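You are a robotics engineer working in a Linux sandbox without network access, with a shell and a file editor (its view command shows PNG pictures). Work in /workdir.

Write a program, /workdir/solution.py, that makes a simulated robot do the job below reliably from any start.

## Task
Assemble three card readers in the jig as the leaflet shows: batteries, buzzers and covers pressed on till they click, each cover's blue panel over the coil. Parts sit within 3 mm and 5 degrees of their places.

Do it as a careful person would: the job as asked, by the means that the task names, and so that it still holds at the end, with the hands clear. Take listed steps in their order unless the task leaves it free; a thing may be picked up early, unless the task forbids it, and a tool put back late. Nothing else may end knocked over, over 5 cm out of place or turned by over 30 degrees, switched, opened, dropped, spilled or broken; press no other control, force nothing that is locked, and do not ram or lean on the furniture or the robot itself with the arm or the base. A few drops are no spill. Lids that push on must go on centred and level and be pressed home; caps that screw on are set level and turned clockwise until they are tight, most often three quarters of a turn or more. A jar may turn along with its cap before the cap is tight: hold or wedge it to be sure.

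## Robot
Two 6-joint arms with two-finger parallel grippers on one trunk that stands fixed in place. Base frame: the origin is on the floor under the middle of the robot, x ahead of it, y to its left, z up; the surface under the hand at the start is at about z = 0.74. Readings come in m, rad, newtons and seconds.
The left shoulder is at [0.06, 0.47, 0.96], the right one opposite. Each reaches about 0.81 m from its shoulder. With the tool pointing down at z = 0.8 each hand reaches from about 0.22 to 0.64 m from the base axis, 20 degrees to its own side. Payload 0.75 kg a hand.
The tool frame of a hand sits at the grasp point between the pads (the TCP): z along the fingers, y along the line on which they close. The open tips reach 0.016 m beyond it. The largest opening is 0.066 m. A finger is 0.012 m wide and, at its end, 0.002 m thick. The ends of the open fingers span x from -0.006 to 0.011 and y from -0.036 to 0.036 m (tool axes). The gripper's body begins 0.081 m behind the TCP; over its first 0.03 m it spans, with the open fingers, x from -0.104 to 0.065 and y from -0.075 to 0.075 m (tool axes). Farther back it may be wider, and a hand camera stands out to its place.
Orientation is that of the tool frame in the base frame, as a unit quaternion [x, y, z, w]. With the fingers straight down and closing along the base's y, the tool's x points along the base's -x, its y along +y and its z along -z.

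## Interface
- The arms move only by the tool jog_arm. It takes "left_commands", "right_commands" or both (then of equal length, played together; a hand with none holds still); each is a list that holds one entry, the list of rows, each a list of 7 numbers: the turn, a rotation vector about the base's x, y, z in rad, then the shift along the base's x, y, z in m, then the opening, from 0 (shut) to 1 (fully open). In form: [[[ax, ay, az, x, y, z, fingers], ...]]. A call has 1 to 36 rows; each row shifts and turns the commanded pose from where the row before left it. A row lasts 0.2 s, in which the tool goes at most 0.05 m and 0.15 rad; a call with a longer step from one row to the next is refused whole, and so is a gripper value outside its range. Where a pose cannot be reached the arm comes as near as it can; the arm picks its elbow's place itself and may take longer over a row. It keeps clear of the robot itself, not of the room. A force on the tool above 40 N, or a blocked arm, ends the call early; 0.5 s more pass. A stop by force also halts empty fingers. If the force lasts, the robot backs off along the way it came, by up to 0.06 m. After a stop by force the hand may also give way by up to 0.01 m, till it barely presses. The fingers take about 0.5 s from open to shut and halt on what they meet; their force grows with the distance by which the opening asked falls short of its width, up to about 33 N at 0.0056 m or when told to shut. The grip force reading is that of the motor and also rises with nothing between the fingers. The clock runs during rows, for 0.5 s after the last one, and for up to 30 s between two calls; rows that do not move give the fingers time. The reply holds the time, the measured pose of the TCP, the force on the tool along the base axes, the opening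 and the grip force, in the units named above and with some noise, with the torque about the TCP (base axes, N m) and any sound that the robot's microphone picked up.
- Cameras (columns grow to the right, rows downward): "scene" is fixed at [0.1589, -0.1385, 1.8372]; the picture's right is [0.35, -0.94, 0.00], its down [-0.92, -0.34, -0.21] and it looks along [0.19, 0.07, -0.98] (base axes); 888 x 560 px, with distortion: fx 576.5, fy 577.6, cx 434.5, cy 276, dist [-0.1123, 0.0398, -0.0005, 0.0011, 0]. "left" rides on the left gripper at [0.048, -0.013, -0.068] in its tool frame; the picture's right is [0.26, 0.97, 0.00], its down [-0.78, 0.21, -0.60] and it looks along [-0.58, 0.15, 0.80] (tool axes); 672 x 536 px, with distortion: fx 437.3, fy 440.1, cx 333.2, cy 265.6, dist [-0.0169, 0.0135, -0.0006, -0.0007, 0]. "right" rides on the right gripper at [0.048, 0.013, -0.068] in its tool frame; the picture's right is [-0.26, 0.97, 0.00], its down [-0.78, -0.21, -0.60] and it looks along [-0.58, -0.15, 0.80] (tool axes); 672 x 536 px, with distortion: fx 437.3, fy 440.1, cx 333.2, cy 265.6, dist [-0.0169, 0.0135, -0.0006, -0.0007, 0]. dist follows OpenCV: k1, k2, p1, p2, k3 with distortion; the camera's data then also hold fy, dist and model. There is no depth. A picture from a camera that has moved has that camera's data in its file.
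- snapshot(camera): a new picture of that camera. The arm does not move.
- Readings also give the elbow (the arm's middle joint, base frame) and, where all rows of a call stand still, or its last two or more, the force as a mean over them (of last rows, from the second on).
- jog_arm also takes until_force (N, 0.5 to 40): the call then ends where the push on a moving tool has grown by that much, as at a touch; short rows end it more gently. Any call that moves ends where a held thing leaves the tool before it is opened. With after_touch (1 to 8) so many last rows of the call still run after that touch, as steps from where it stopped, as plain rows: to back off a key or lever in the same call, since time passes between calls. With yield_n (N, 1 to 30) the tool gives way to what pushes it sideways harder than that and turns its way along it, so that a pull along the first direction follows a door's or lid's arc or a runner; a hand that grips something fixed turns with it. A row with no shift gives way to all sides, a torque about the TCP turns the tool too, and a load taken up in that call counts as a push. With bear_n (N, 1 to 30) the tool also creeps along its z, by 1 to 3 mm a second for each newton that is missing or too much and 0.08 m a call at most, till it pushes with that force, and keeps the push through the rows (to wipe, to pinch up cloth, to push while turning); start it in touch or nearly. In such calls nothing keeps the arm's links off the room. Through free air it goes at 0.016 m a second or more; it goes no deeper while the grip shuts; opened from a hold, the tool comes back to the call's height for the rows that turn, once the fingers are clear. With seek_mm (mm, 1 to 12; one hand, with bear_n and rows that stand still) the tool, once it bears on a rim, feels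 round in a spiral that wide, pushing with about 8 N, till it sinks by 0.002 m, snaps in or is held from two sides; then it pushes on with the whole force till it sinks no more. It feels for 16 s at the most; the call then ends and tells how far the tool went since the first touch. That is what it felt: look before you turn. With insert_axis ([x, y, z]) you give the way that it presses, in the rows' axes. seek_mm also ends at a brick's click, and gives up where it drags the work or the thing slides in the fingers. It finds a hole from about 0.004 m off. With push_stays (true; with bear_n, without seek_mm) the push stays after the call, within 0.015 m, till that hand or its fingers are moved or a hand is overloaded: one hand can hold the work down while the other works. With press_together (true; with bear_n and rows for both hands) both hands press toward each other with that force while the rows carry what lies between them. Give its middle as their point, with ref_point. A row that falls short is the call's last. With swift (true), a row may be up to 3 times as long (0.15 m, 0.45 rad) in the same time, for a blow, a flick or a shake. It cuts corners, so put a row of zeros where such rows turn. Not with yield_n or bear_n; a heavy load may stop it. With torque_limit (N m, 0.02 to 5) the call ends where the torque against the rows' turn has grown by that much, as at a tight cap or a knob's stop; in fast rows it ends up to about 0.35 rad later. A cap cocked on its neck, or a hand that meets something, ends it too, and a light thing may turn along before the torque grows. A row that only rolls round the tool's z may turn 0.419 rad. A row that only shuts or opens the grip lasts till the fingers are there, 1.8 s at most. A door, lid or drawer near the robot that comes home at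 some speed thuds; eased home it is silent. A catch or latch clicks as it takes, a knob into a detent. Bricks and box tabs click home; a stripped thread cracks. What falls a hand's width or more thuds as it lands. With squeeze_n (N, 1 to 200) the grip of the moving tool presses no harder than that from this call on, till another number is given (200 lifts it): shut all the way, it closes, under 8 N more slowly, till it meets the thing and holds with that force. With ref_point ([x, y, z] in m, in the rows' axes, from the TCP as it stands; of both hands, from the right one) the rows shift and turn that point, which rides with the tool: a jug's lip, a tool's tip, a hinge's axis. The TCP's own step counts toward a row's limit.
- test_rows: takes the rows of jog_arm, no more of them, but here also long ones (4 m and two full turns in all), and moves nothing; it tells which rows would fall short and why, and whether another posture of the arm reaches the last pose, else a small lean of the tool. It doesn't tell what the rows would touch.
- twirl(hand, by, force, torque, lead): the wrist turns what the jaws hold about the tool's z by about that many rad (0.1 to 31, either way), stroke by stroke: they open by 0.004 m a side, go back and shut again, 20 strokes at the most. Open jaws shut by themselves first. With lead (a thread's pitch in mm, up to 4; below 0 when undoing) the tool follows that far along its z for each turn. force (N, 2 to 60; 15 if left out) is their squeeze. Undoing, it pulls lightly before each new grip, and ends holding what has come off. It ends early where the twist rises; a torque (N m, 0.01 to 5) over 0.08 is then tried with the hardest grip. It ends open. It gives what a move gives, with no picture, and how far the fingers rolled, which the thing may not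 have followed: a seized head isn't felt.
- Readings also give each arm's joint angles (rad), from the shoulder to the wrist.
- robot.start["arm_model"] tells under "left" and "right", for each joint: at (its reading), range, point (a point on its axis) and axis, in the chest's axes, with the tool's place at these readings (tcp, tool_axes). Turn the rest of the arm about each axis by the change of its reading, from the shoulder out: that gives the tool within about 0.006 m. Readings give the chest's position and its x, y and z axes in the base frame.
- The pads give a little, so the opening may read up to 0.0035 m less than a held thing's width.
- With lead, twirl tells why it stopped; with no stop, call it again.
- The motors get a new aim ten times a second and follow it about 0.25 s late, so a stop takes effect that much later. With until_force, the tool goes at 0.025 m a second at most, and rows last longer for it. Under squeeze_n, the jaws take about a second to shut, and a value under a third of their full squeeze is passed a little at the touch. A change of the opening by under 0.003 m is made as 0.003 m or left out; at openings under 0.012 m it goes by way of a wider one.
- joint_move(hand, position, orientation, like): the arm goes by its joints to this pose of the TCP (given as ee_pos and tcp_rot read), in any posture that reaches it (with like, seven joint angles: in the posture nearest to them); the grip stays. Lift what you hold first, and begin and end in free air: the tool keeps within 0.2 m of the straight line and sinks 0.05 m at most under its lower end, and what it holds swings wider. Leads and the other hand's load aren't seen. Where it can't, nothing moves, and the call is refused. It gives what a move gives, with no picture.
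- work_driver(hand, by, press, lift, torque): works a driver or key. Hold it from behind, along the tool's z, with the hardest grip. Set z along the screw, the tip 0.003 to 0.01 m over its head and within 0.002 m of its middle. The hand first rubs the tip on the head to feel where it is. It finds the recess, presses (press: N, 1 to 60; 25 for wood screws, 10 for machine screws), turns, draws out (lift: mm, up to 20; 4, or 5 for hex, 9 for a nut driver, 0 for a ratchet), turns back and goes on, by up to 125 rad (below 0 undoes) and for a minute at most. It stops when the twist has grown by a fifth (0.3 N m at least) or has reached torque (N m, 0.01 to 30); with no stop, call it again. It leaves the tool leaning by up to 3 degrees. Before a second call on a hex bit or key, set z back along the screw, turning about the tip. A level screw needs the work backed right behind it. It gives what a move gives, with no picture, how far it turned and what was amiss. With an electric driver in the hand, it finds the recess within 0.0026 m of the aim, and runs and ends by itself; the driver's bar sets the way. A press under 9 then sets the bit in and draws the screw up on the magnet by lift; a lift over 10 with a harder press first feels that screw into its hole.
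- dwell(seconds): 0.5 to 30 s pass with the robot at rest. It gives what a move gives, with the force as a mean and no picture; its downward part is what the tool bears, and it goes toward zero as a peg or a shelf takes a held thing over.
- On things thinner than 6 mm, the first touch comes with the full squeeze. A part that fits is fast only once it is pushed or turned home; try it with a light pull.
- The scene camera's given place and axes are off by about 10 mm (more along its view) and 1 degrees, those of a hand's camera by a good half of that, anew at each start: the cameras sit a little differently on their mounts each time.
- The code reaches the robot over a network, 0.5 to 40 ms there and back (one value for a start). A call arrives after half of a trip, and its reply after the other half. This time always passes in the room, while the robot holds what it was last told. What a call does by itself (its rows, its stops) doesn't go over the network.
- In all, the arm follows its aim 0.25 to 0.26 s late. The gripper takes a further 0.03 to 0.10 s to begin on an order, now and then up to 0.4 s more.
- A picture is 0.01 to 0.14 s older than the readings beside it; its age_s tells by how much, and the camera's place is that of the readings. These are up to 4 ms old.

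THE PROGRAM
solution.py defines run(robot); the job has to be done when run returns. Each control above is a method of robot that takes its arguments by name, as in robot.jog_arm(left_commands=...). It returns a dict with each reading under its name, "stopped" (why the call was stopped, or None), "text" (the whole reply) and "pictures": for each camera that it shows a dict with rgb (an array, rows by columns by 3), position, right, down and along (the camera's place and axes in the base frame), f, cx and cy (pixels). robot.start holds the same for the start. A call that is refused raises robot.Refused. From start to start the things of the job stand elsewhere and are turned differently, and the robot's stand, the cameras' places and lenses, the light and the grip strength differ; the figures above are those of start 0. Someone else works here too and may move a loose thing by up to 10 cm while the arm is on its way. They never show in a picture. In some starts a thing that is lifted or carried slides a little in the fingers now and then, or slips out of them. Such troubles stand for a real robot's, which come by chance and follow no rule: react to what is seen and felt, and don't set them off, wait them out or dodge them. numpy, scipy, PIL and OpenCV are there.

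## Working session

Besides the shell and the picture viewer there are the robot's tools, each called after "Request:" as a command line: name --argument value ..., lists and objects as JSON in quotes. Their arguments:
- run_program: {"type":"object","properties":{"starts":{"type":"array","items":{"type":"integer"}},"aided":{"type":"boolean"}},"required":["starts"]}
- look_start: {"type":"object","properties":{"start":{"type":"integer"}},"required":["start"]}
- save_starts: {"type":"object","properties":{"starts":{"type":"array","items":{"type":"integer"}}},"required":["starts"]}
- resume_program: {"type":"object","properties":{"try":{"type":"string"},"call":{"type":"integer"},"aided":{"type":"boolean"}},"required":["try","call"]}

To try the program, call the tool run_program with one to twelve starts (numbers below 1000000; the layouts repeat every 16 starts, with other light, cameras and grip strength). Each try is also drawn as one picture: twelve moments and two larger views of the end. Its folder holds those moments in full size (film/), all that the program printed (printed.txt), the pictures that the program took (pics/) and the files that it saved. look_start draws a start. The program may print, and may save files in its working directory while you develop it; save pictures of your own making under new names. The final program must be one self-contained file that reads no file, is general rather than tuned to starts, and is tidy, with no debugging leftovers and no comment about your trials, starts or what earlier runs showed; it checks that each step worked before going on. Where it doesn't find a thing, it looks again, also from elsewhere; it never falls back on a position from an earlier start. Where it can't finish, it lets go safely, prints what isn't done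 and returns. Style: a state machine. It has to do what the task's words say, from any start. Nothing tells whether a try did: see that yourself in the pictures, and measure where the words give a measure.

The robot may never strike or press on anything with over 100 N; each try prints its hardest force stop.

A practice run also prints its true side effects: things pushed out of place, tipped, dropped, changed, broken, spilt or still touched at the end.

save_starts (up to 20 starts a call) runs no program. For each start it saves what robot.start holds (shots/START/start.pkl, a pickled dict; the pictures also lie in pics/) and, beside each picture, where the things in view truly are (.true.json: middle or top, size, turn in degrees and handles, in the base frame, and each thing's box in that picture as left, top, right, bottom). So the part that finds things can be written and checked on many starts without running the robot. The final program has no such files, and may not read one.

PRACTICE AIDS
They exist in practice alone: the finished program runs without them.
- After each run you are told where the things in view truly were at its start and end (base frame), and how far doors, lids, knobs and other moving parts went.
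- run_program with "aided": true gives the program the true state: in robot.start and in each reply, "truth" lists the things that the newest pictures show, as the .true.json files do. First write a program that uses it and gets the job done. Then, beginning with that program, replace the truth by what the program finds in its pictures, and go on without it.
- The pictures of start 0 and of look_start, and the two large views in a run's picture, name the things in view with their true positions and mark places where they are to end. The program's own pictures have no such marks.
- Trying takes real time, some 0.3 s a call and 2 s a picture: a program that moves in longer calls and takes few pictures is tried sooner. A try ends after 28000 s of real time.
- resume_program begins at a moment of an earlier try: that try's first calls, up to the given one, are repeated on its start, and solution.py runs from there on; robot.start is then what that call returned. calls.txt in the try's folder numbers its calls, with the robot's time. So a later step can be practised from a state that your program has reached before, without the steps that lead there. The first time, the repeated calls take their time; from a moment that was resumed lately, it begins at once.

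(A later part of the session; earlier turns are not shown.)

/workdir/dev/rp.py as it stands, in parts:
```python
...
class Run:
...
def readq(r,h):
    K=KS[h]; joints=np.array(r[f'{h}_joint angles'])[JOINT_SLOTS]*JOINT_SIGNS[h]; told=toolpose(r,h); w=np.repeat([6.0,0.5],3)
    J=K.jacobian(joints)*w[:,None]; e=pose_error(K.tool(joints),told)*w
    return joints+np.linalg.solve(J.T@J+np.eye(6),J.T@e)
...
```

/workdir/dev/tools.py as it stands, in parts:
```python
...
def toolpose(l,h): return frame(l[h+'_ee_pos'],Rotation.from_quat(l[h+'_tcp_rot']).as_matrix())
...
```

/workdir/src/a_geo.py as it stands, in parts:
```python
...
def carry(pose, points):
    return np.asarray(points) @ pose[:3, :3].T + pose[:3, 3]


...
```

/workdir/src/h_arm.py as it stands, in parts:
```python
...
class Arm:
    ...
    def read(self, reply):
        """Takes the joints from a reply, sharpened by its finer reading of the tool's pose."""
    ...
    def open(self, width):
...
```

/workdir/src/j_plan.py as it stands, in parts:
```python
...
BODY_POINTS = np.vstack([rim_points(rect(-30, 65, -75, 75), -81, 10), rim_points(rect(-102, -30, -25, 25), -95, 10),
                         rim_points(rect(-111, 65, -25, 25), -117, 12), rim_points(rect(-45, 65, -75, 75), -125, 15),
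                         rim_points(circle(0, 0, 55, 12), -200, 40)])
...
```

Request:
run_program --starts '[0,4,7,8]' --aided true

```text
start 0: the program ran to its end; ended at 718 s after 634 calls; force stops 0; side effects: none; picture: runs/012_start0/film.png
truly, at the start (base frame, m): reader chassis middle [0.518, 0.172, 0.749], turned -83.0 degrees; reader board middle [0.363, 0.278, 0.756], turned -93.0 degrees; reader chassis middle [0.552, 0.274, 0.749], turned -108.0 degrees; reader board middle [0.363, 0.2, 0.756], turned -88.0 degrees; reader chassis middle [0.467, 0.373, 0.749], turned 82.0 degrees; reader board middle [0.363, 0.122, 0.756], turned -86.0 degrees; battery pack middle [0.336, -0.122, 0.747], turned -59.0 degrees; buzzer middle [0.326, -0.181, 0.747], turned 144.0 degrees; reader cover middle [0.477, -0.244, 0.75], turned -94.0 degrees; battery pack middle [0.342, -0.309, 0.747], turned -17.0 degrees; buzzer middle [0.327, -0.075, 0.747], turned -95.0 degrees; reader cover middle [0.472, -0.375, 0.75], turned -76.0 degrees; battery pack middle [0.379, -0.014, 0.747], turned -133.0 degrees; buzzer middle [0.385, -0.43, 0.747], turned -81.0 degrees; reader cover middle [0.613, -0.454, 0.75], turned -86.0 degrees; leaflet middle [0.669, -0.013, 0.887], turned -94.0 degrees
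truly, at the end (base frame, m): reader chassis middle [0.507, 0.051, 0.766], turned -90.0 degrees; reader board middle [0.531, -0.129, 0.774], turned -90.0 degrees; reader chassis middle [0.509, -0.129, 0.766], turned -90.0 degrees; reader board middle [0.308, 0.011, 0.745], turned -76.0 degrees; reader chassis middle [0.508, -0.039, 0.766], turned -90.0 degrees; reader board middle [0.529, 0.05, 0.774], turned -90.0 degrees; battery pack middle [0.336, -0.122, 0.747], turned -59.0 degrees; buzzer middle [0.326, -0.181, 0.747], turned 144.0 degrees; reader cover middle [0.477, -0.244, 0.75], turned -94.0 degrees; battery pack middle [0.342, -0.309, 0.747], turned -17.0 degrees; buzzer middle [0.327, -0.075, 0.747], turned -95.0 degrees; reader cover middle [0.472, -0.375, 0.75], turned -76.0 degrees; battery pack middle [0.379, -0.014, 0.747], turned -133.0 degrees; buzzer middle [0.385, -0.43, 0.747], turned -81.0 degrees; reader cover middle [0.613, -0.454, 0.75], turned -86.0 degrees; untested board middle [0.306, -0.846, 0.777], turned -90.0 degrees
,-76)
    look #583 r: boar q0.89 s0
[#583 659s cpu125] GRIP 
    #584 None ["right hand out of reach, approached as far as the arm can: row 1 (row 1: the arm would meet the robot's body; short by 0.003 m and 0.0 rad)"]
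grip: the right arm was stopped: out of reach
[#584 660s cpu125] RECOVER 
    look #590 r: boar q0.92 s0, buzz q0.71 s0
[#590 665s cpu127] APPROACH right boar(310,10) pitch -25 -> nest 1 cost 40.6
    look #592 r: boar q0.89 s0, buzz q0.54 s0
[#592 669s cpu128] GRIP 
    #593 None ["right hand out of reach, approached as far as the arm can: row 1 (row 1: the arm would meet the robot's body; short by 0.004 m and 0.0 rad)"]
grip: the right arm was stopped: out of reach
[#593 670s cpu128] RECOVER 
    look #599 r: boar q0.91 s0, buzz q0.58 s0
[#599 675s cpu131] APPROACH right boar(310,10) pitch -25 -> nest 1 cost 42.6
    unseen #601 buzz(330,-76)
    look #601 r: boar q0.92 s0
[#601 679s cpu132] GRIP 
    lower 3 h19.1 [  0.6   2.8 -18.3  -0.1  -0.5   1.4]
    line [ 0.7  1.0 -6.6 -0.4 -0.3  0.6]
    #608 None ["right hand out of reach, approached as far as the arm can: row 1 (row 1: the arm would meet the robot's body; short by 0.008 m and 0.0 rad)"]
grip: the right arm was stopped: out of reach
[#608 685s cpu132] RECOVER 
    look #614 r: boar q0.91 s0, buzz q0.60 s0
[#614 690s cpu135] APPROACH right boar(310,10) pitch -25 -> nest 1 cost 44.6
    unseen #616 buzz(330,-76)
    look #616 r: boar q0.89 s0
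[#616 695s cpu135] GRIP 
    #618 None ["right hand out of reach, approached as far as the arm can: row 1 (row 1: the arm would meet the robot's body; short by 0.006 m and 0.0 rad)"]
grip: the right arm was stopped: out of reach
[#618 697s cpu135] RECOVER 
    look #624 r: boar q0.93 s0, buzz q0.68 s0
[#624 701s cpu138] APPROACH right boar(310,9) pitch -25 -> nest 1 cost 46.6
    look #626 r: boar q0.90 s0, buzz q0.53 s0
[#626 706s cpu139] GRIP 
    #627 None ["right hand out of reach, approached as far as the arm can: row 1 (row 1: the arm would meet the robot's body; short by 0.005 m and 0.0 rad)"]
grip: the right arm was stopped: out of reach
[#627 707s cpu139] RECOVER 
    look #633 r: boar q0.91 s0, buzz q0.66 s0
[#633 711s cpu139] FINISH 
[#634 718s cpu139] REPORT 
Not done: the board of reader 2, the battery of reader 1, the battery of reader 2, the battery of reader 3, the buzzer of reader 1, the buzzer of reader 2, the buzzer of reader 3, the cover of reader 1, the cover of reader 2, the cover of reader 3
END t=718 calls=634 cpu=139

start 4: the program ran to its end; ended at 1353 s after 1224 calls; force stops 1, the hardest at 40 N; side effects: none; picture: runs/012_start4/film.png
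truly, at the start (base frame, m): reader chassis middle [0.692, 0.456, 0.749], turned 142.0 degrees; reader board middle [0.413, 0.278, 0.756], turned -93.0 degrees; reader chassis middle [0.638, 0.239, 0.749], turned -126.0 degrees; reader board middle [0.413, 0.2, 0.756], turned -88.0 degrees; reader chassis middle [0.474, 0.398, 0.749], turned -9.0 degrees; reader board middle [0.413, 0.123, 0.756], turned -89.0 degrees; battery pack middle [0.487, -0.341, 0.747], turned -8.0 degrees; buzzer middle [0.514, -0.473, 0.747], turned 136.0 degrees; reader cover middle [0.428, -0.529, 0.75], turned 134.0 degrees; battery pack middle [0.436, 0.042, 0.747], turned -156.0 degrees; buzzer middle [0.453, -0.431, 0.747], turned 52.0 degrees; reader cover middle [0.604, -0.421, 0.75], turned 5.0 degrees; battery pack middle [0.333, 0.162, 0.747], turned 160.0 degrees; buzzer middle [0.332, -0.037, 0.747], turned 162.0 degrees; reader cover middle [0.481, -0.258, 0.75], turned 94.0 degrees; leaflet middle [0.722, -0.071, 0.887], turned -88.0 degrees
truly, at the end (base frame, m): reader chassis middle [0.557, -0.041, 0.766], turned -90.0 degrees; reader chassis middle [0.557, -0.131, 0.766], turned -90.0 degrees; reader chassis middle [0.557, 0.051, 0.766], turned -90.0 degrees; reader cover middle [0.557, -0.131, 0.777], turned -90.0 degrees; reader cover middle [0.557, -0.041, 0.777], turned -90.0 degrees; reader cover middle [0.557, 0.051, 0.777], turned -90.0 degrees
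3 None ['stops so far: 1, the hardest at 40 N']
    #1194 None ['stops so far: 1, the hardest at 40 N']
    lower 18 h-5.5 [-0.2 -0.8  5.5  0.2  0.4 -0.1]
    #1195 None ['stops so far: 1, the hardest at 40 N']
    #1196 None ['stops so far: 1, the hardest at 40 N']
    #1197 None ['stops so far: 1, the hardest at 40 N']
    #1198 None ['stops so far: 1, the hardest at 40 N']
    lower 4 h2.5 [-0.7 -0.5 -2.7 -0.1  0.4  0.0]
    #1199 None ['stops so far: 1, the hardest at 40 N']
    #1200 None ['stops so far: 1, the hardest at 40 N']
    line [ 1.3 -1.3  2.3 -0.2 -0.1 -0.0]
[#1200 1326s cpu116] INSPECT 
    unseen #1201 chas(551,54)
    look #1201 l: cove q0.99 s1, jig q0.76 s0, cove q0.93 s0
    offset [-0.5  0.7  1.1  0.5 -0.0 -0.0]
[#1201 1326s cpu117] PRESS 
    #1202 None ['stops so far: 1, the hardest at 40 N']
    open 0.0 -> 0.0
    #1203 None ['stops so far: 1, the hardest at 40 N']
    #1204 None ['stops so far: 1, the hardest at 40 N']
    #1205 None ['stops so far: 1, the hardest at 40 N']
    #1206 None ['stops so far: 1, the hardest at 40 N']
    #1207 None ['stops so far: 1, the hardest at 40 N']
    #1208 None ['stops so far: 1, the hardest at 40 N']
    #1209 None ['stops so far: 1, the hardest at 40 N']
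    #1210 None ['stops so far: 1, the hardest at 40 N']
    #1211 None ['stops so far: 1, the hardest at 40 N']
    #1212 None ['stops so far: 1, the hardest at 40 N']
    #1213 None ['stops so far: 1, the hardest at 40 N']
    lower 11 h-1.2 [ 1.0 -0.4  1.2  0.2  0.1 -0.3]
    #1214 None ['stops so far: 1, the hardest at 40 N']
    #1215 None ['stops so far: 1, the hardest at 40 N']
    #1216 None ['stops so far: 1, the hardest at 40 N']
    #1217 None ['stops so far: 1, the hardest at 40 N']
    #1218 None ['stops so far: 1, the hardest at 40 N']
    #1219 None ['stops so far: 1, the hardest at 40 N']
    lower 6 h9.4 [-0.0 -0.0 -5.4  0.4  0.4 -0.1]
    #1220 None ['stops so far: 1, the hardest at 40 N']
    lean 7 [-1.5 -0.8 -0.3] [-0.1  1.0 13.2]
    #1221 None ['stops so far: 1, the hardest at 40 N']
    lean 12 [-2.3 -0.9 -0.9] [ 7.8 -6.0 15.2]
    #1222 None ['heard: snap', 'stops so far: 1, the hardest at 40 N']
    lean 16 [-2.6 -1.3 -1.2] [ 4.7 -5.4 16.5]
    #1223 None ['stops so far: 1, the hardest at 40 N']
    line [ 1.3 -0.6  5.6 -0.5 -0.3 -0.0]
[#1223 1348s cpu117] FINISH 
    #1224 None ['stops so far: 1, the hardest at 40 N']
[#1224 1353s cpu117] REPORT 
All three card readers are assembled.
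END t=1353 calls=1224 cpu=117

start 7: the program ran to its end; ended at 1273 s after 1102 calls; force stops 0; side effects: none; picture: runs/012_start7/film.png
truly, at the start (base frame, m): reader chassis middle [0.512, 0.063, 0.749], turned 76.0 degrees; reader board middle [0.36, 0.18, 0.756], turned -90.0 degrees; reader chassis middle [0.493, 0.196, 0.749], turned -167.0 degrees; reader board middle [0.363, 0.1, 0.756], turned -88.0 degrees; reader chassis middle [0.612, 0.252, 0.749], turned 39.0 degrees; reader board middle [0.363, 0.022, 0.756], turned -86.0 degrees; battery pack middle [0.337, -0.133, 0.747], turned 150.0 degrees; buzzer middle [0.385, -0.131, 0.747], turned 159.0 degrees; reader cover middle [0.433, -0.347, 0.75], turned -121.0 degrees; battery pack middle [0.329, -0.065, 0.747], turned -107.0 degrees; buzzer middle [0.489, -0.446, 0.747], turned -66.0 degrees; reader cover middle [0.374, -0.564, 0.75], turned -89.0 degrees; battery pack middle [0.636, -0.398, 0.747], turned 71.0 degrees; buzzer middle [0.325, -0.288, 0.747], turned -74.0 degrees; reader cover middle [0.499, -0.561, 0.75], turned 180.0 degrees; leaflet middle [0.672, -0.104, 0.887], turned -87.0 degrees
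truly, at the end (base frame, m): reader chassis middle [0.507, -0.051, 0.766], turned -90.0 degrees; reader board middle [0.529, -0.051, 0.774], turned -90.0 degrees; reader chassis middle [0.507, -0.14, 0.766], turned -90.0 degrees; reader chassis middle [0.508, -0.231, 0.766], turned -90.0 degrees; reader board middle [0.53, -0.14, 0.774], turned -89.0 degrees; reader cover middle [0.507, -0.14, 0.777], turned -90.0 degrees; reader cover middle [0.507, -0.051, 0.777], turned -90.0 degrees; reader cover middle [0.508, -0.231, 0.777], turned -90.0 degrees
e q0.99 s0, cove q0.99 s2
[#984 1138s cpu149] BRING 
[#985 1142s cpu149] INSERT 
    unseen #986 jig(507,-142)
    look #986 r: 
    lower 4 h0.2 [ 0.1  0.2 -0.2  0.3 -0.5 -0.6]
    unseen #992 jig(507,-142)
    look #992 r: 
    line [ 3.6  2.0  6.6  0.3 -0.6 -0.3]
    lower 7 h0.4 [-0.1 -0.1 -0.4  0.1 -0.2 -0.1]
    lower 10 h2.9 [-1.8 -0.7 -2.9 -0.5  1.1 -0.2]
    line [ 1.8  2.0  6.9  0.4 -0.3 -0.2]
[#1012 1162s cpu150] INSPECT 
    unseen #1013 chas(506,-233)
    look #1013 r: cove q1.00 s1, jig q0.71 s0
    offset [-0.4  1.3  1.3  0.1 -0.2  0.4]
[#1013 1162s cpu150] PRESS 
    open 0.0 -> 0.0
    lower 7 h-0.0 [-0.1 -0.2  0.0  0.4 -0.6 -0.4]
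    lower 6 h4.5 [-1.7 -0.6 -4.6  0.3 -0.3 -0.2]
    lean 7 [-0.7  3.0  0.5] [ 6.4  2.7 17.8]
    lean 12 [-0.5  2.9  0.3] [-0.1  0.7 21.1]
    #1030 None ['heard: snap']
    lean 16 [-0.4  2.6 -0.6] [-7.2 -3.4 22.4]
    line [ 2.2  1.5  7.0  0.4 -0.5 -0.3]
[#1031 1179s cpu151] PREVIEW 
    look #1033 r: jig q0.71 s0, chas q0.53 s1, boar q0.93 s2, batt q0.61 s0, buzz q0.58 s0
[#1033 1186s cpu152] APPROACH right cove(372,-566) pitch -35 -> nest 0 cost 1.3
    look #1036 r: cove q1.00 s3
[#1036 1201s cpu153] GRIP 
    lower 4 h8.0 [ -6.8   2.2 -10.5  -0.1  -0.0  -0.2]
    line [ 0.6  1.8  4.5  0.1 -0.2 -0.5]
    lower 1 h0.5 [-0.3  0.1 -0.5  0.1 -0.3 -0.3]
    lower 6 h0.3 [-1.2  0.0 -0.3 -0.8 -1.3 -0.3]
    open 0.0 -> 53.2
    line [ 1.5  1.2  6.0  0.1 -0.3 -0.1]
    held #1053 q0.88 n366 s1 [ 0.2  0.9  0.1  1.4 -0.5 -0.2]
    look #1053 r: cove q0.88 s1
[#1053 1215s cpu153] BRING 
[#1055 1228s cpu153] INSERT 
    look #1056 r: jig q0.56 s0
    lower 7 h-2.5 [ 0.5  0.5  2.5  0.5 -0.4 -0.3]
    look #1065 r: jig q0.62 s0
    lower 6 h0.3 [ 0.3  0.0 -0.3  0.1 -0.3 -0.3]
    lower 11 h2.8 [-1.1 -1.2 -2.8 -0.1  0.2 -0.3]
    line [ 1.3 -1.3  4.2 -0.4 -0.1 -0.6]
[#1084 1250s cpu154] INSPECT 
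    unseen #1085 chas(507,-52)
    look #1085 r: cove q1.00 s1, jig q0.68 s0
    offset [-1.0  0.9  1.3  0.2 -0.1  0.3]
[#1085 1250s cpu154] PRESS 
    open 0.0 -> 0.0
    line [ 3.4  4.6  6.3  0.5 -0.5 -0.5]
    line [ 3.3  4.4  6.3  0.5 -0.4 -0.5]
    lower 4 h-0.2 [ 0.7 -0.4  0.2  0.4 -0.4 -0.6]
    lower 6 h4.6 [-0.7 -0.0 -5.0  0.0  0.1 -0.7]
    lean 7 [-0.8  1.6  0.8] [-2.4 -2.7 14.9]
    #1100 None ['heard: snap']
    lean 12 [ 0.3  0.5 -0.3] [ 4.2  4.0 18.3]
    line [ 2.6  2.2  7.3  0.3 -0.2 -0.5]
[#1101 1267s cpu154] FINISH 
[#1102 1273s cpu154] REPORT 
All three card readers are assembled.
END t=1273 calls=1102 cpu=154

start 8: the program ran to its end; ended at 430 s after 407 calls; force stops 0; side effects: none; picture: runs/012_start8/film.png
truly, at the start (base frame, m): reader chassis middle [0.432, 0.275, 0.749], turned 78.0 degrees; reader board middle [0.313, 0.383, 0.756], turned -92.0 degrees; reader chassis middle [0.472, 0.372, 0.749], turned -85.0 degrees; reader board middle [0.313, 0.3, 0.756], turned -88.0 degrees; reader chassis middle [0.6, 0.511, 0.749], turned -149.0 degrees; reader board middle [0.311, 0.219, 0.756], turned -90.0 degrees; battery pack middle [0.245, 0.147, 0.747], turned 95.0 degrees; buzzer middle [0.523, -0.384, 0.747], turned 10.0 degrees; reader cover middle [0.559, -0.248, 0.75], turned -60.0 degrees; battery pack middle [0.401, -0.153, 0.747], turned 6.0 degrees; buzzer middle [0.316, -0.101, 0.747], turned -136.0 degrees; reader cover middle [0.328, -0.195, 0.75], turned 168.0 degrees; battery pack middle [0.249, -0.013, 0.747], turned 146.0 degrees; buzzer middle [0.593, -0.373, 0.747], turned -29.0 degrees; reader cover middle [0.319, -0.334, 0.75], turned 85.0 degrees; leaflet middle [0.613, 0.06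, 0.887], turned -89.0 degrees
truly, at the end (base frame, m): reader chassis middle [0.458, -0.029, 0.766], turned -90.0 degrees; reader board middle [0.313, 0.383, 0.756], turned -92.0 degrees; reader chassis middle [0.459, 0.149, 0.766], turned -90.0 degrees; reader board middle [0.481, 0.06, 0.774], turned -90.0 degrees; reader chassis middle [0.459, 0.06, 0.766], turned -90.0 degrees; reader board middle [0.481, 0.149, 0.774], turned -90.0 degrees; battery pack middle [0.245, 0.147, 0.747], turned 95.0 degrees; buzzer middle [0.523, -0.384, 0.747], turned 10.0 degrees; reader cover middle [0.559, -0.248, 0.75], turned -60.0 degrees; battery pack middle [0.401, -0.153, 0.747], turned 6.0 degrees; buzzer middle [0.316, -0.101, 0.747], turned -136.0 degrees; reader cover middle [0.328, -0.195, 0.75], turned 168.0 degrees; battery pack middle [0.249, -0.013, 0.747], turned 146.0 degrees; buzzer middle [0.593, -0.373, 0.747], turned -29.0 degrees; reader cover middle [0.319, -0.334, 0.75], turned 85.0 degrees; untested board middle [0.256, -0.746, 0.777], turned -90.0 degrees
ort by 0.005 m and 0.0 rad)"]
approach: the left arm was stopped: out of reach
[#370 395s cpu51] RECOVER 
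    look #374 l: boar q0.98 s0
[#374 398s cpu52] APPROACH left boar(310,386) pitch -35 -> nest 2 cost 1.3
    #375 None ["left hand out of reach, approached as far as the arm can: row 1 (row 1: the arm would meet the robot's body; short by 0.005 m and 0.0 rad)"]
approach: the left arm was stopped: out of reach
[#375 399s cpu52] RECOVER 
    look #379 l: boar q0.97 s0
[#379 401s cpu52] APPROACH left boar(310,386) pitch -35 -> nest 2 cost 1.3
    #380 None ["left hand out of reach, approached as far as the arm can: row 1 (row 1: the arm would meet the robot's body; short by 0.004 m and 0.0 rad)"]
approach: the left arm was stopped: out of reach
[#380 402s cpu52] RECOVER 
    look #384 l: boar q0.97 s0
[#384 405s cpu53] APPROACH left boar(310,386) pitch -35 -> nest 2 cost 1.3
    #385 None ["left hand out of reach, approached as far as the arm can: row 1 (row 1: the arm would meet the robot's body; short by 0.007 m and 0.017 rad)"]
approach: the left arm was stopped: out of reach
[#385 406s cpu53] RECOVER 
    look #391 l: boar q0.98 s1
[#391 411s cpu54] APPROACH left boar(309,386) pitch -35 -> nest 2 cost 1.3
    #392 None ["left hand out of reach, approached as far as the arm can: row 3 (row 3: the arm would meet the robot's body; short by 0.004 m and 0.0 rad)"]
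approach: the left arm was stopped: out of reach
[#392 413s cpu54] RECOVER 
    look #396 l: boar q0.97 s0
[#396 416s cpu54] APPROACH left boar(309,386) pitch -35 -> nest 2 cost 1.3
    #397 None ["left hand out of reach, approached as far as the arm can: row 1 (row 1: the arm would meet the robot's body; short by 0.003 m and 0.0 rad)"]
approach: the left arm was stopped: out of reach
[#397 417s cpu54] RECOVER 
    look #401 l: boar q0.97 s0
[#401 420s cpu55] APPROACH left boar(309,386) pitch -35 -> nest 2 cost 1.3
    #402 None ["left hand out of reach, approached as far as the arm can: row 2 (row 2: the arm would meet the robot's body; short by 0.008 m and 0.0 rad)"]
approach: the left arm was stopped: out of reach
[#402 421s cpu55] RECOVER 
    look #406 l: boar q0.96 s0
[#406 424s cpu55] FINISH 
[#407 430s cpu55] REPORT 
Not done: the board of reader 3, the battery of reader 1, the battery of reader 2, the battery of reader 3, the buzzer of reader 1, the buzzer of reader 2, the buzzer of reader 3, the cover of reader 1, the cover of reader 2, the cover of reader 3
END t=430 calls=407 cpu=55
```

```bash
cd /workdir; cat > dev/q5.py <<'EOF'
exec(open('/workdir/dev/rp.py').read())
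for run in ('012_start0','012_start8','012_start4','012_start7'):
    R=Run(run); k=0
    for e in R.log:
        t=e['reply']['text']
        if 'out of reach' in t or e['reply']['stopped']:
            k+=1
            if k>3: continue
            h='left' if 'left_commands' in e['args'] else 'right'; T=toolpose(e['reply'],h); P=carry(T,BODY_POINTS)
            print(run,e['n'],e['state'],h,T[:3,3],'z',T[:3,2],'x',T[:3,0],'q',readq(e['reply'],h),'\n   lowest',P[P[:,2].argmin()],'minx',P[P[:,0].argmin()],e['reply']['stopped'],[l for l in t.splitlines() if 'reach' in l])
print(R.start['arm_model']['left'])
EOF
python3 dev/q5.py
```

```text
012_start0 405 grip right [ 0.303 -0.006  0.786] z [ 0.381  0.069 -0.922] x [0.9   0.199 0.387] q [ 1.217  0.706  1.507 -0.495  0.782 -1.812] 
   lowest [ 0.17  -0.008  0.834] minx [ 0.153 -0.011  0.851] None ["right hand out of reach, approached as far as the arm can: row 1 (row 1: the arm would meet the robot's body; short by 0.007 m and 0.0 rad)"]
012_start0 414 grip right [ 0.302 -0.005  0.786] z [ 0.376  0.063 -0.924] x [0.904 0.194 0.381] q [ 1.216  0.71   1.496 -0.483  0.794 -1.815] 
   lowest [ 0.169 -0.007  0.835] minx [ 0.153 -0.01   0.852] None ["right hand out of reach, approached as far as the arm can: row 1 (row 1: the arm would meet the robot's body; short by 0.005 m and 0.0 rad)"]
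012_start0 423 grip right [ 0.303 -0.006  0.785] z [ 0.377  0.06  -0.924] x [0.903 0.197 0.381] q [ 1.215  0.713  1.493 -0.485  0.798 -1.819] 
   lowest [ 0.17  -0.007  0.834] minx [ 0.154 -0.01   0.851] None ["right hand out of reach, approached as far as the arm can: row 1 (row 1: the arm would meet the robot's body; short by 0.005 m and 0.0 rad)"]
012_start8 135 grip left [0.438 0.274 0.797] z [-0.459  0.216 -0.862] x [ 0.853 -0.163 -0.496] q [-0.47   0.848  1.227 -0.016  1.598  2.897] 
   lowest [0.512 0.174 0.826] minx [0.389 0.246 0.926] stopped in row 6 (left hand): the held thing left the tool; the commanded pose is now the measured one []
012_start8 279 approach left [0.341 0.364 0.814] z [ 0.653  0.004 -0.757] x [ 0.756 -0.059  0.652] q [-0.616  0.115  2.719  2.199  0.489  0.45 ] 
   lowest [0.201 0.345 0.818] minx [0.169 0.367 0.93 ] None ["left hand out of reach, approached as far as the arm can: row 18 (row 18: the arm would meet the robot's body; short by 0.004 m and 0.0 rad)"]
012_start8 286 approach left [0.321 0.374 0.825] z [ 0.624  0.001 -0.782] x [ 0.78  -0.077  0.622] q [-0.611 -0.004  2.775  2.063  0.419  0.616] 
   lowest [0.181 0.357 0.834] minx [0.154 0.378 0.947] None ["left hand out of reach, approached as far as the arm can: row 5 (row 5: the arm would meet the robot's body; short by 0.007 m and 0.017 rad)"]
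012_start4 905 press right [0.515 0.036 0.797] z [ 0.384  0.397 -0.834] x [0.854 0.191 0.484] q [ 0.845  1.03   0.88  -0.038  0.648 -2.574] 
   lowest [ 0.4   -0.043  0.82 ] minx [ 0.367 -0.009  0.848] stopped in row 4 (right hand): the force on the tool passed its limit at 40 N (the readings are from after the stop); the commanded pose is now the measured one []
{'at': [0.93846, 0.44663, 0.0, 1.02067, 0.00157, 1.69122, 0.93358], 'range': [[-3.05433, 3.05433], [-1.81514, 1.22173], [0.0, 0.0], [0.03491, 3.10669], [-3.05433, 3.05433], [-1.8326, 2.19911], [-3.05433, 3.05433]], 'point': [[0.06, 0.47, -0.0481], [0.06, 0.47, 0.0], [0.06, 0.47, 0.0], [0.1683, 0.3222, 0.2449], [0.2859, 0.1617, 0.2655], [0.3447, 0.0815, 0.2758], [0.3435, 0.0828, 0.1711]], 'axis': [[0.0, 0.0, -1.0], [0.8066, 0.5911, 0.0], [0.0, 0.0, 0.0], [0.8066, 0.5911, 0.0], [-0.5879, 0.8023, -0.1033], [0.8067, 0.5909, -0.0016], [0.0113, -0.0128, 0.9999]], 'slides': [False, False, False, False, False, False, False], 'tcp': [0.3425, 0.084, 0.0761], 'tool_axes': [[-0.9999, 0.0041, 0.0106], [0.0042, 0.9999, 0.0128], [-0.0105, 0.0128, -0.9999]]}
```

View /workdir/runs/012_start8/film.png

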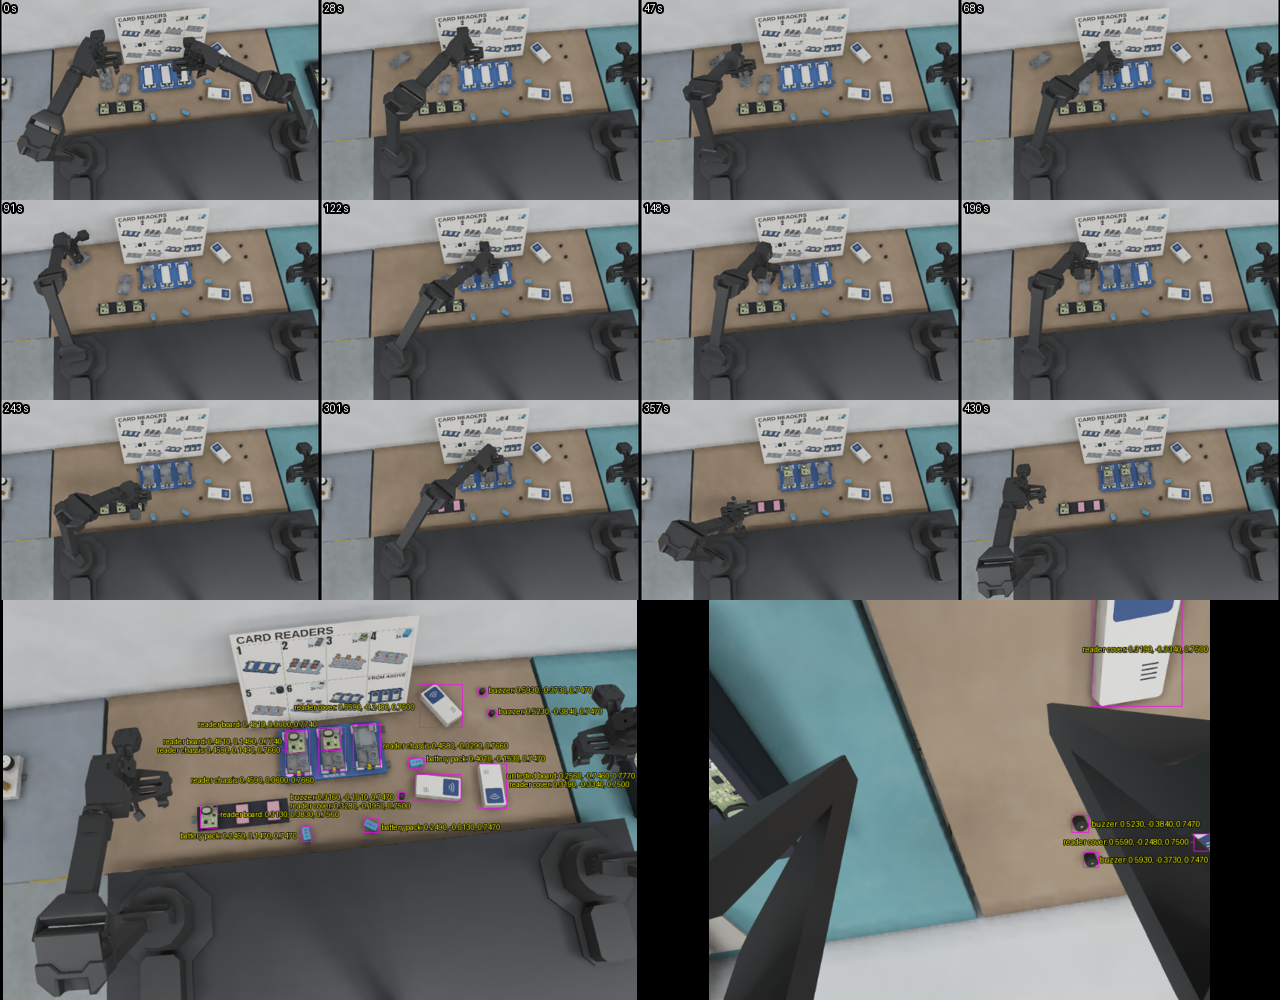

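```bash
cd /workdir; cat > pl <<'EOF'
#!/bin/bash
# pl RUN : printed log without noise
f=$(ls -d /workdir/runs/$1)/log.txt; [ -f $f ] || f=$(dirname $f)/printed.txt
sed -E "s/,? ?'stops so far[^']*'//" $f | grep -v -E '^    #[0-9]+ None \[\]' | sed -E 's/ +/ /g; s/\[ /[/g; s/ cpu[0-9]+//'
EOF
./pl 012_start4 | sed -n '28,230p' | cut -c1-150 | tr '\n' '|' | sed 's/|\[#/\n[#/g'
```

```text
[#16 43s] GRIP | lower 6 h0.4 [-0.4 0.2 -0.4 0.4 1.1 0.2]| lower 0 h0.2 [-0.3 0.2 -0.2 0.3 1.1 0.2]| lower 5 h0.0 [-0.2 0.7 -0.0 0.2 0.9 0.0]| open 0.0 -> 52.6| line [0.1 0.5 1.8 0.1 -0.3 0.0]| held #32 q0.62 n1451 s1 [-0.2 -0.0 -0.1 -0.2 0.9 0.0]| look #32 l: chas q0.62 s1
[#32 56s] BRING 
[#33 60s] INSERT | look #34 l: jig q0.79 s1| lower 12 h-9.0 [-0.6 0.4 9.0 -0.0 -0.6 0.2]| look #48 l: jig q0.73 s0| line [3.6 -1.2 4.7 -0.4 -0.4 -0.1]| lower 3 h1.9 [2.8 -3.7 -1.5 -0.7 -0.5 -0.3]| lower 10 h17.3 [1.3 -0.6 -13.5 -0.5 -0.5 -0.0]| look #64 l: jig q0.77 s0| offset [-0.7 -1.4 12.4 -0.5 0.5 0.0]| line [1.2 -0.1 5.0 -0.2 -0.4 0.1]| look #66 l: jig q0.80 s0| lower 4 h6.0 [1.0 -2.9 -5.4 -0.2 -0.5 0.2]| look #72 l: jig q0.79 s0| lower 17 h-6.9 [-0.7 0.2 6.9 0.4 0.5 -0.0]| lower 6 h1.0 [-1.1 0.4 -1.1 0.0 0.4 -0.0]| line [0.3 -0.1 5.3 -0.2 -0.2 -0.3]
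[#97 108s] INSPECT | look #98 l: jig q0.77 s0, chas q0.60 s0| offset [0.5 0.5 0.2 -0.3 0.0 0.0]
[#98 108s] APPROACH left chas(629,245) pitch 20 -> spot [400.0 -60.0] cost 6.3| look #100 l: chas q0.80 s2
[#100 115s] GRIP | lower 3 h-0.5 [-0.1 -0.3 0.5 -0.7 -0.8 0.2]| lower 0 h-0.5 [-0.3 -0.1 0.5 -0.7 -0.7 0.2]| lower 5 h-0.1 [0.5 0.3 0.1 -0.7 -0.5 0.3]| open 0.0 -> 52.6| line [0.5 -1.4 2.5 -0.4 -0.1 0.2]| held #113 q0.71 n2341 s0 [0.1 -0.1 -0.0 0.8 -0.4 0.3]| look #113 l: chas q0.71 s0
[#113 127s] BRING 
[#114 131s] SET_DOWN | look #115 l: | line [2.4 -0.3 2.6 -0.3 -0.2 0.2]| lower 9 h0.2 [0.8 -0.9 -0.2 -0.7 -0.3 -0.2]| lower 7 h1.4 [0.2 0.2 -1.5 -0.2 -0.0 -0.3]| line [0.8 -1.6 5.2 -0.7 -0.3 0.2]| look #135 l: jig q0.64 s9, chas q0.83 s0
[#135 147s] PREVIEW | look #138 r: jig q0.87 s0
[#138 158s] APPROACH right chas(400,-60) pitch -10 -> nest 2 cost 0.1| look #140 r: jig q0.62 s4, chas q0.77 s0, batt q0.92 s1
[#140 163s] GRIP | lower 6 h-0.9 [0.1 0.4 0.9 -0.3 0.6 0.1]| lower 0 h-1.0 [0.1 0.5 1.0 -0.3 0.6 0.1]| lower 5 h0.3 [-0.0 0.0 -0.3 -0.4 0.7 0.3]| open 0.0 -> 52.6| line [0.9 1.3 3.6 0.4 -0.4 -0.2]| held #156 q0.71 n1734 s1 [0.2 -0.5 0.2 0.2 -1.0 0.4]| look #156 r: chas q0.71 s1
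[#156 176s] BRING 
[#157 180s] INSERT | look #158 r: jig q0.86 s1| lower 7 h-0.2 [-0.6 -0.2 0.2 0.0 -0.3 -0.3]| look #167 r: jig q0.80 s0| lower 3 h-0.6 [-0.0 0.3 0.6 -0.1 -0.2 -0.1]| lower 5 h7.7 [-2.1 -1.3 -8.7 -0.2 -0.1 -0.1]| look #177 r: jig q0.81 s0| offset [-1.3 2.1 7.2 -0.1 0.2 0.1]| line [0.7 0.5 2.5 0.1 -0.2 0.0]| look #179 r: jig q0.83 s0| lower 3 h-0.6 [0.2 0.2 0.6 -0.7 0.5 -0.0]| look #184 r: jig q0.77 s0| lower 2 h-0.3 [-0.2 0.1 0.3 -1.0 0.8 0.1]| lower 9 h3.4 [-2.0 -0.6 -3.5 -0.8 1.1 -0.1]| line [0.8 0.6 3.7 0.3 -0.3 -0.1]
[#197 211s] INSPECT | look #198 r: jig q0.85 s0, chas q0.69 s0| offset [-0.5 0.2 0.1 0.0 0.1 -0.0]
[#198 211s] APPROACH left chas(681,462) pitch -25 -> spot [420.0 -60.0] cost 7.3| look #201 l: chas q0.79 s0
[#201 223s] GRIP | lower 6 h0.5 [0.1 -0.0 -0.5 -0.5 -0.6 0.5]| lower 0 h0.3 [0.5 -0.0 -0.3 -0.5 -0.7 0.6]| lower 10 h-1.2 [1.3 0.5 1.2 -0.3 -0.0 0.9]| open 0.0 -> 52.6| line [2.3 0.2 5.0 -0.1 -0.5 -0.0]| held #222 q0.63 n1401 s1 [0.1 -0.2 0.4 0.2 -0.2 0.8]| look #222 l: chas q0.63 s1
[#222 240s] BRING 
[#224 249s] SET_DOWN | held #225 q0.57 n1402 s0 [-0.1 0.0 -0.1 -0.1 0.0 0.0]| look #225 l: chas q0.57 s0, jig q0.63 s7| lower 8 h-0.8 [0.5 -0.7 0.8 -0.4 -0.6 0.3]| lower 7 h0.6 [-0.5 0.4 -0.8 0.3 0.0 0.2]| line [-0.3 0.6 -0.1 0.3 0.3 0.2]| look #243 l: jig q0.60 s3, chas q0.71 s2, batt q0.99 s1
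[#243 264s] PREVIEW | look #246 r: jig q0.80 s0, chas q0.68 s1, chas q0.77 s0
[#246 276s] APPROACH right chas(420,-60) pitch -35 -> nest 1 cost 1.0| look #249 r: jig q0.76 s1, chas q0.74 s0, buzz q0.92 s1
[#249 287s] GRIP | lower 5 h-0.3 [-0.2 -0.6 0.3 0.3 -0.2 -0.1]| lower 0 h-0.4 [-0.2 -0.7 0.4 0.3 -0.2 -0.1]| lower 4 h-0.3 [0.2 -0.3 0.3 0.5 -0.3 0.3]| open 0.0 -> 52.6| line [1.3 1.2 4.5 0.2 0.0 -0.2]| held #263 q0.66 n1601 s0 [0.1 0.6 0.2 0.4 -0.3 0.2]| look #263 r: chas q0.66 s0, jig q0.76 s1
[#263 298s] BRING 
[#265 310s] INSERT | look #266 r: jig q0.74 s0, chas q0.72 s0, chas q0.83 s0| lower 5 h-0.5 [0.4 0.1 0.5 0.3 -0.3 0.1]| look #273 r: jig q0.66 s0, chas q0.65 s0, chas q0.83 s1| lower 6 h-2.1 [0.2 -0.2 2.1 0.4 -0.5 0.1]| lower 7 h1.7 [-0.9 -0.9 -1.9 0.4 -0.3 0.0]| line [1.3 1.3 4.1 0.1 -0.3 -0.0]
[#288 329s] INSPECT | look #289 r: jig q0.72 s0, chas q0.68 s0, chas q0.77 s1, chas q0.80 s1| offset [-0.2 0.4 0.0 -0.0 -0.1 -0.3]
[#289 329s] APPROACH left boar(406,127) pitch -30 -> nest 0 cost 1.0| look #292 l: boar q0.94 s2, boar q0.77 s1, batt q0.94 s0, batt q1.00 s0
[#292 342s] GRIP | lower 5 h0.3 [-0.3 0.6 -0.3 -0.2 0.2 0.5]| lower 0 h0.4 [-0.5 0.7 -0.4 -0.3 0.2 0.5]| lower 4 h0.2 [-0.2 -0.7 -0.2 -0.1 0.5 0.3]| open 0.0 -> 40.8| line [1.8 -0.7 3.5 -0.3 -0.6 0.3]| held #306 q0.72 n391 s0 [-0.1 -0.0 0.6 -0.7 -0.0 0.0]| look #306 l: boar q0.72 s0, boar q0.69 s0, batt q0.92 s0, batt q1.00 s0
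[#306 353s] BRING 
[#307 356s] INSERT | look #308 l: jig q0.70 s0, chas q0.64 s2, chas q0.71 s0| lower 6 h0.1 [0.5 -0.1 -0.1 -0.1 -0.7 0.1]| look #316 l: jig q0.71 s0, chas q0.61 s2, chas q0.77 s0| lower 3 h6.0 [1.8 -2.1 5.9 -0.7 -1.4 -0.0]| lower 3 h3.1 [1.9 -2.1 -2.4 -0.6 -1.4 0.1]| line [0.7 -1.3 4.9 -0.4 -0.4 -0.2]
[#324 370s] INSPECT | look #325 l: chas q0.58 s6, boar q0.94 s1, jig q0.73 s1, chas q0.70 s0| offset [-0.5 -0.7 0.5 -0.3 -1.1 -0.1]
[#325 370s] APPROACH left boar(404,282) pitch 0 -> spot [330.0 80.0] cost 6.3| look #327 l: boar q0.82 s0, boar q0.68 s2
[#327 378s] GRIP | lower 7 h0.5 [0.2 0.4 -0.5 0.6 0.8 -0.3]| lower 0 h0.4 [0.3 0.4 -0.4 0.5 0.9 -0.3]| lower 3 h0.1 [0.4 -0.7 -0.1 0.5 0.6 -0.2]| open 0.0 -> 41.0| line [1.9 -0.4 4.1 -0.1 -0.4 -0.2]| held #342 q0.59 n588 s4 [-0.1 0.3 0.5 -1.2 2.1 -0.0]| look #342 l: boar q0.59 s4, boar q0.67 s2
[#342 390s] BRING 
[#343 394s] SET_DOWN | look #344 l: batt q0.86 s1| lower 7 h-0.3 [-0.2 0.7 0.3 -0.1 0.1 0.2]| lower 6 h2.9 [-0.3 0.7 -3.0 0.1 0.2 0.3]| line [1.4 -0.8 2.9 -0.1 -0.4 -0.0]| look #360 l: boar q0.85 s1, batt q0.86 s1
[#360 407s] APPROACH right boar(330,80) pitch -15 -> nest 2 cost 0.2| look #363 r: boar q0.87 s1, batt q1.00 s1
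[#363 418s] GRIP | lower 5 h-0.5 [-0.4 -0.4 0.5 -0.3 0.0 0.1]| lower 0 h-1.0 [-0.3 -0.6 1.0 -0.3 0.0 0.1]| lower 5 h0.3 [-0.3 -0.4 -0.3 -0.4 0.0 0.3]| open 0.0 -> 40.8| line [-0.5 -0.9 0.1 -0.1 0.1 -0.3]| held #378 q0.63 n476 s0 [0.1 0.3 0.2 -0.3 -0.2 0.2]| look #378 r: boar q0.63 s0
[#378 431s] BRING 
[#380 441s] INSERT | look #381 r: jig q0.76 s0, chas q0.56 s3, chas q0.84 s0| lower 8 h-0.6 [-0.4 -0.5 0.6 -0.3 0.1 0.1]| look #391 r: jig q0.72 s0, chas q0.60 s3, chas q0.85 s0| lower 16 h-4.9 [0.5 0.8 4.9 -0.3 -0.0 0.1]| lower 4 h1.6 [0.7 1.3 -1.7 -0.3 0.4 -0.1]| line [1.0 0.7 5.1 0.3 -0.3 -0.0]
[#413 467s] INSPECT | look #414 r: chas q0.60 s3, boar q0.91 s1, jig q0.78 s0, chas q0.82 s0| offset [0.6 -0.4 0.8 -0.4 -0.6 0.2]
[#414 467s] APPROACH left boar(405,204) pitch 0 -> spot [340.0 60.0] cost 7.4| look #417 l: boar q0.79 s2, batt q0.80 s0
[#417 481s] GRIP | lower 7 h-1.4 [0.4 -0.4 1.4 -0.3 0.3 0.4]| lower 0 h-1.4 [0.4 -0.4 1.4 -0.5 0.4 0.4]| lower 4 h-1.2 [0.5 -0.5 1.2 -0.5 0.4 0.4]| open 0.0 -> 40.8| line [1.0 -0.8 3.1 -0.3 -0.4 0.0]| held #433 q0.62 n585 s0 [-0.1 0.5 -0.0 -0.5 -0.3 0.3]| look #433 l: boar q0.62 s0, batt q0.76 s0
[#433 494s] BRING 
[#434 499s] SET_DOWN | look #435 l: | lower 6 h-1.5 [0.2 -0.6 1.5 -0.2 -0.4 -0.1]| lower 8 h2.6 [-0.2 0.6 -2.4 0.1 -0.1 0.1]| line [-0.1 -1.0 2.7 -0.4 -0.1 -0.2]| look #452 l: boar q0.78 s2
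[#452 513s] APPROACH right boar(340,60) pitch -40 -> nest 1 cost 1.4| look #455 r: boar q0.93 s1, buzz q0.74 s0
[#455 521s] GRIP | line [1.2 -0.5 0.8 0.4 -0.2 -0.0]| lower 3 h0.3 [0.2 -0.1 -0.3 0.3 -0.1 0.3]| lower 0 h0.1 [0.5 -0.1 -0.1 0.3 -0.1 0.3]| lower 4 h-0.8 [-0.1 -0.7 0.8 0.3 -0.0 0.2]| open 0.0 -> 40.8| line [1.3 2.0 4.9 0.6 -0.4 -0.2]|
```

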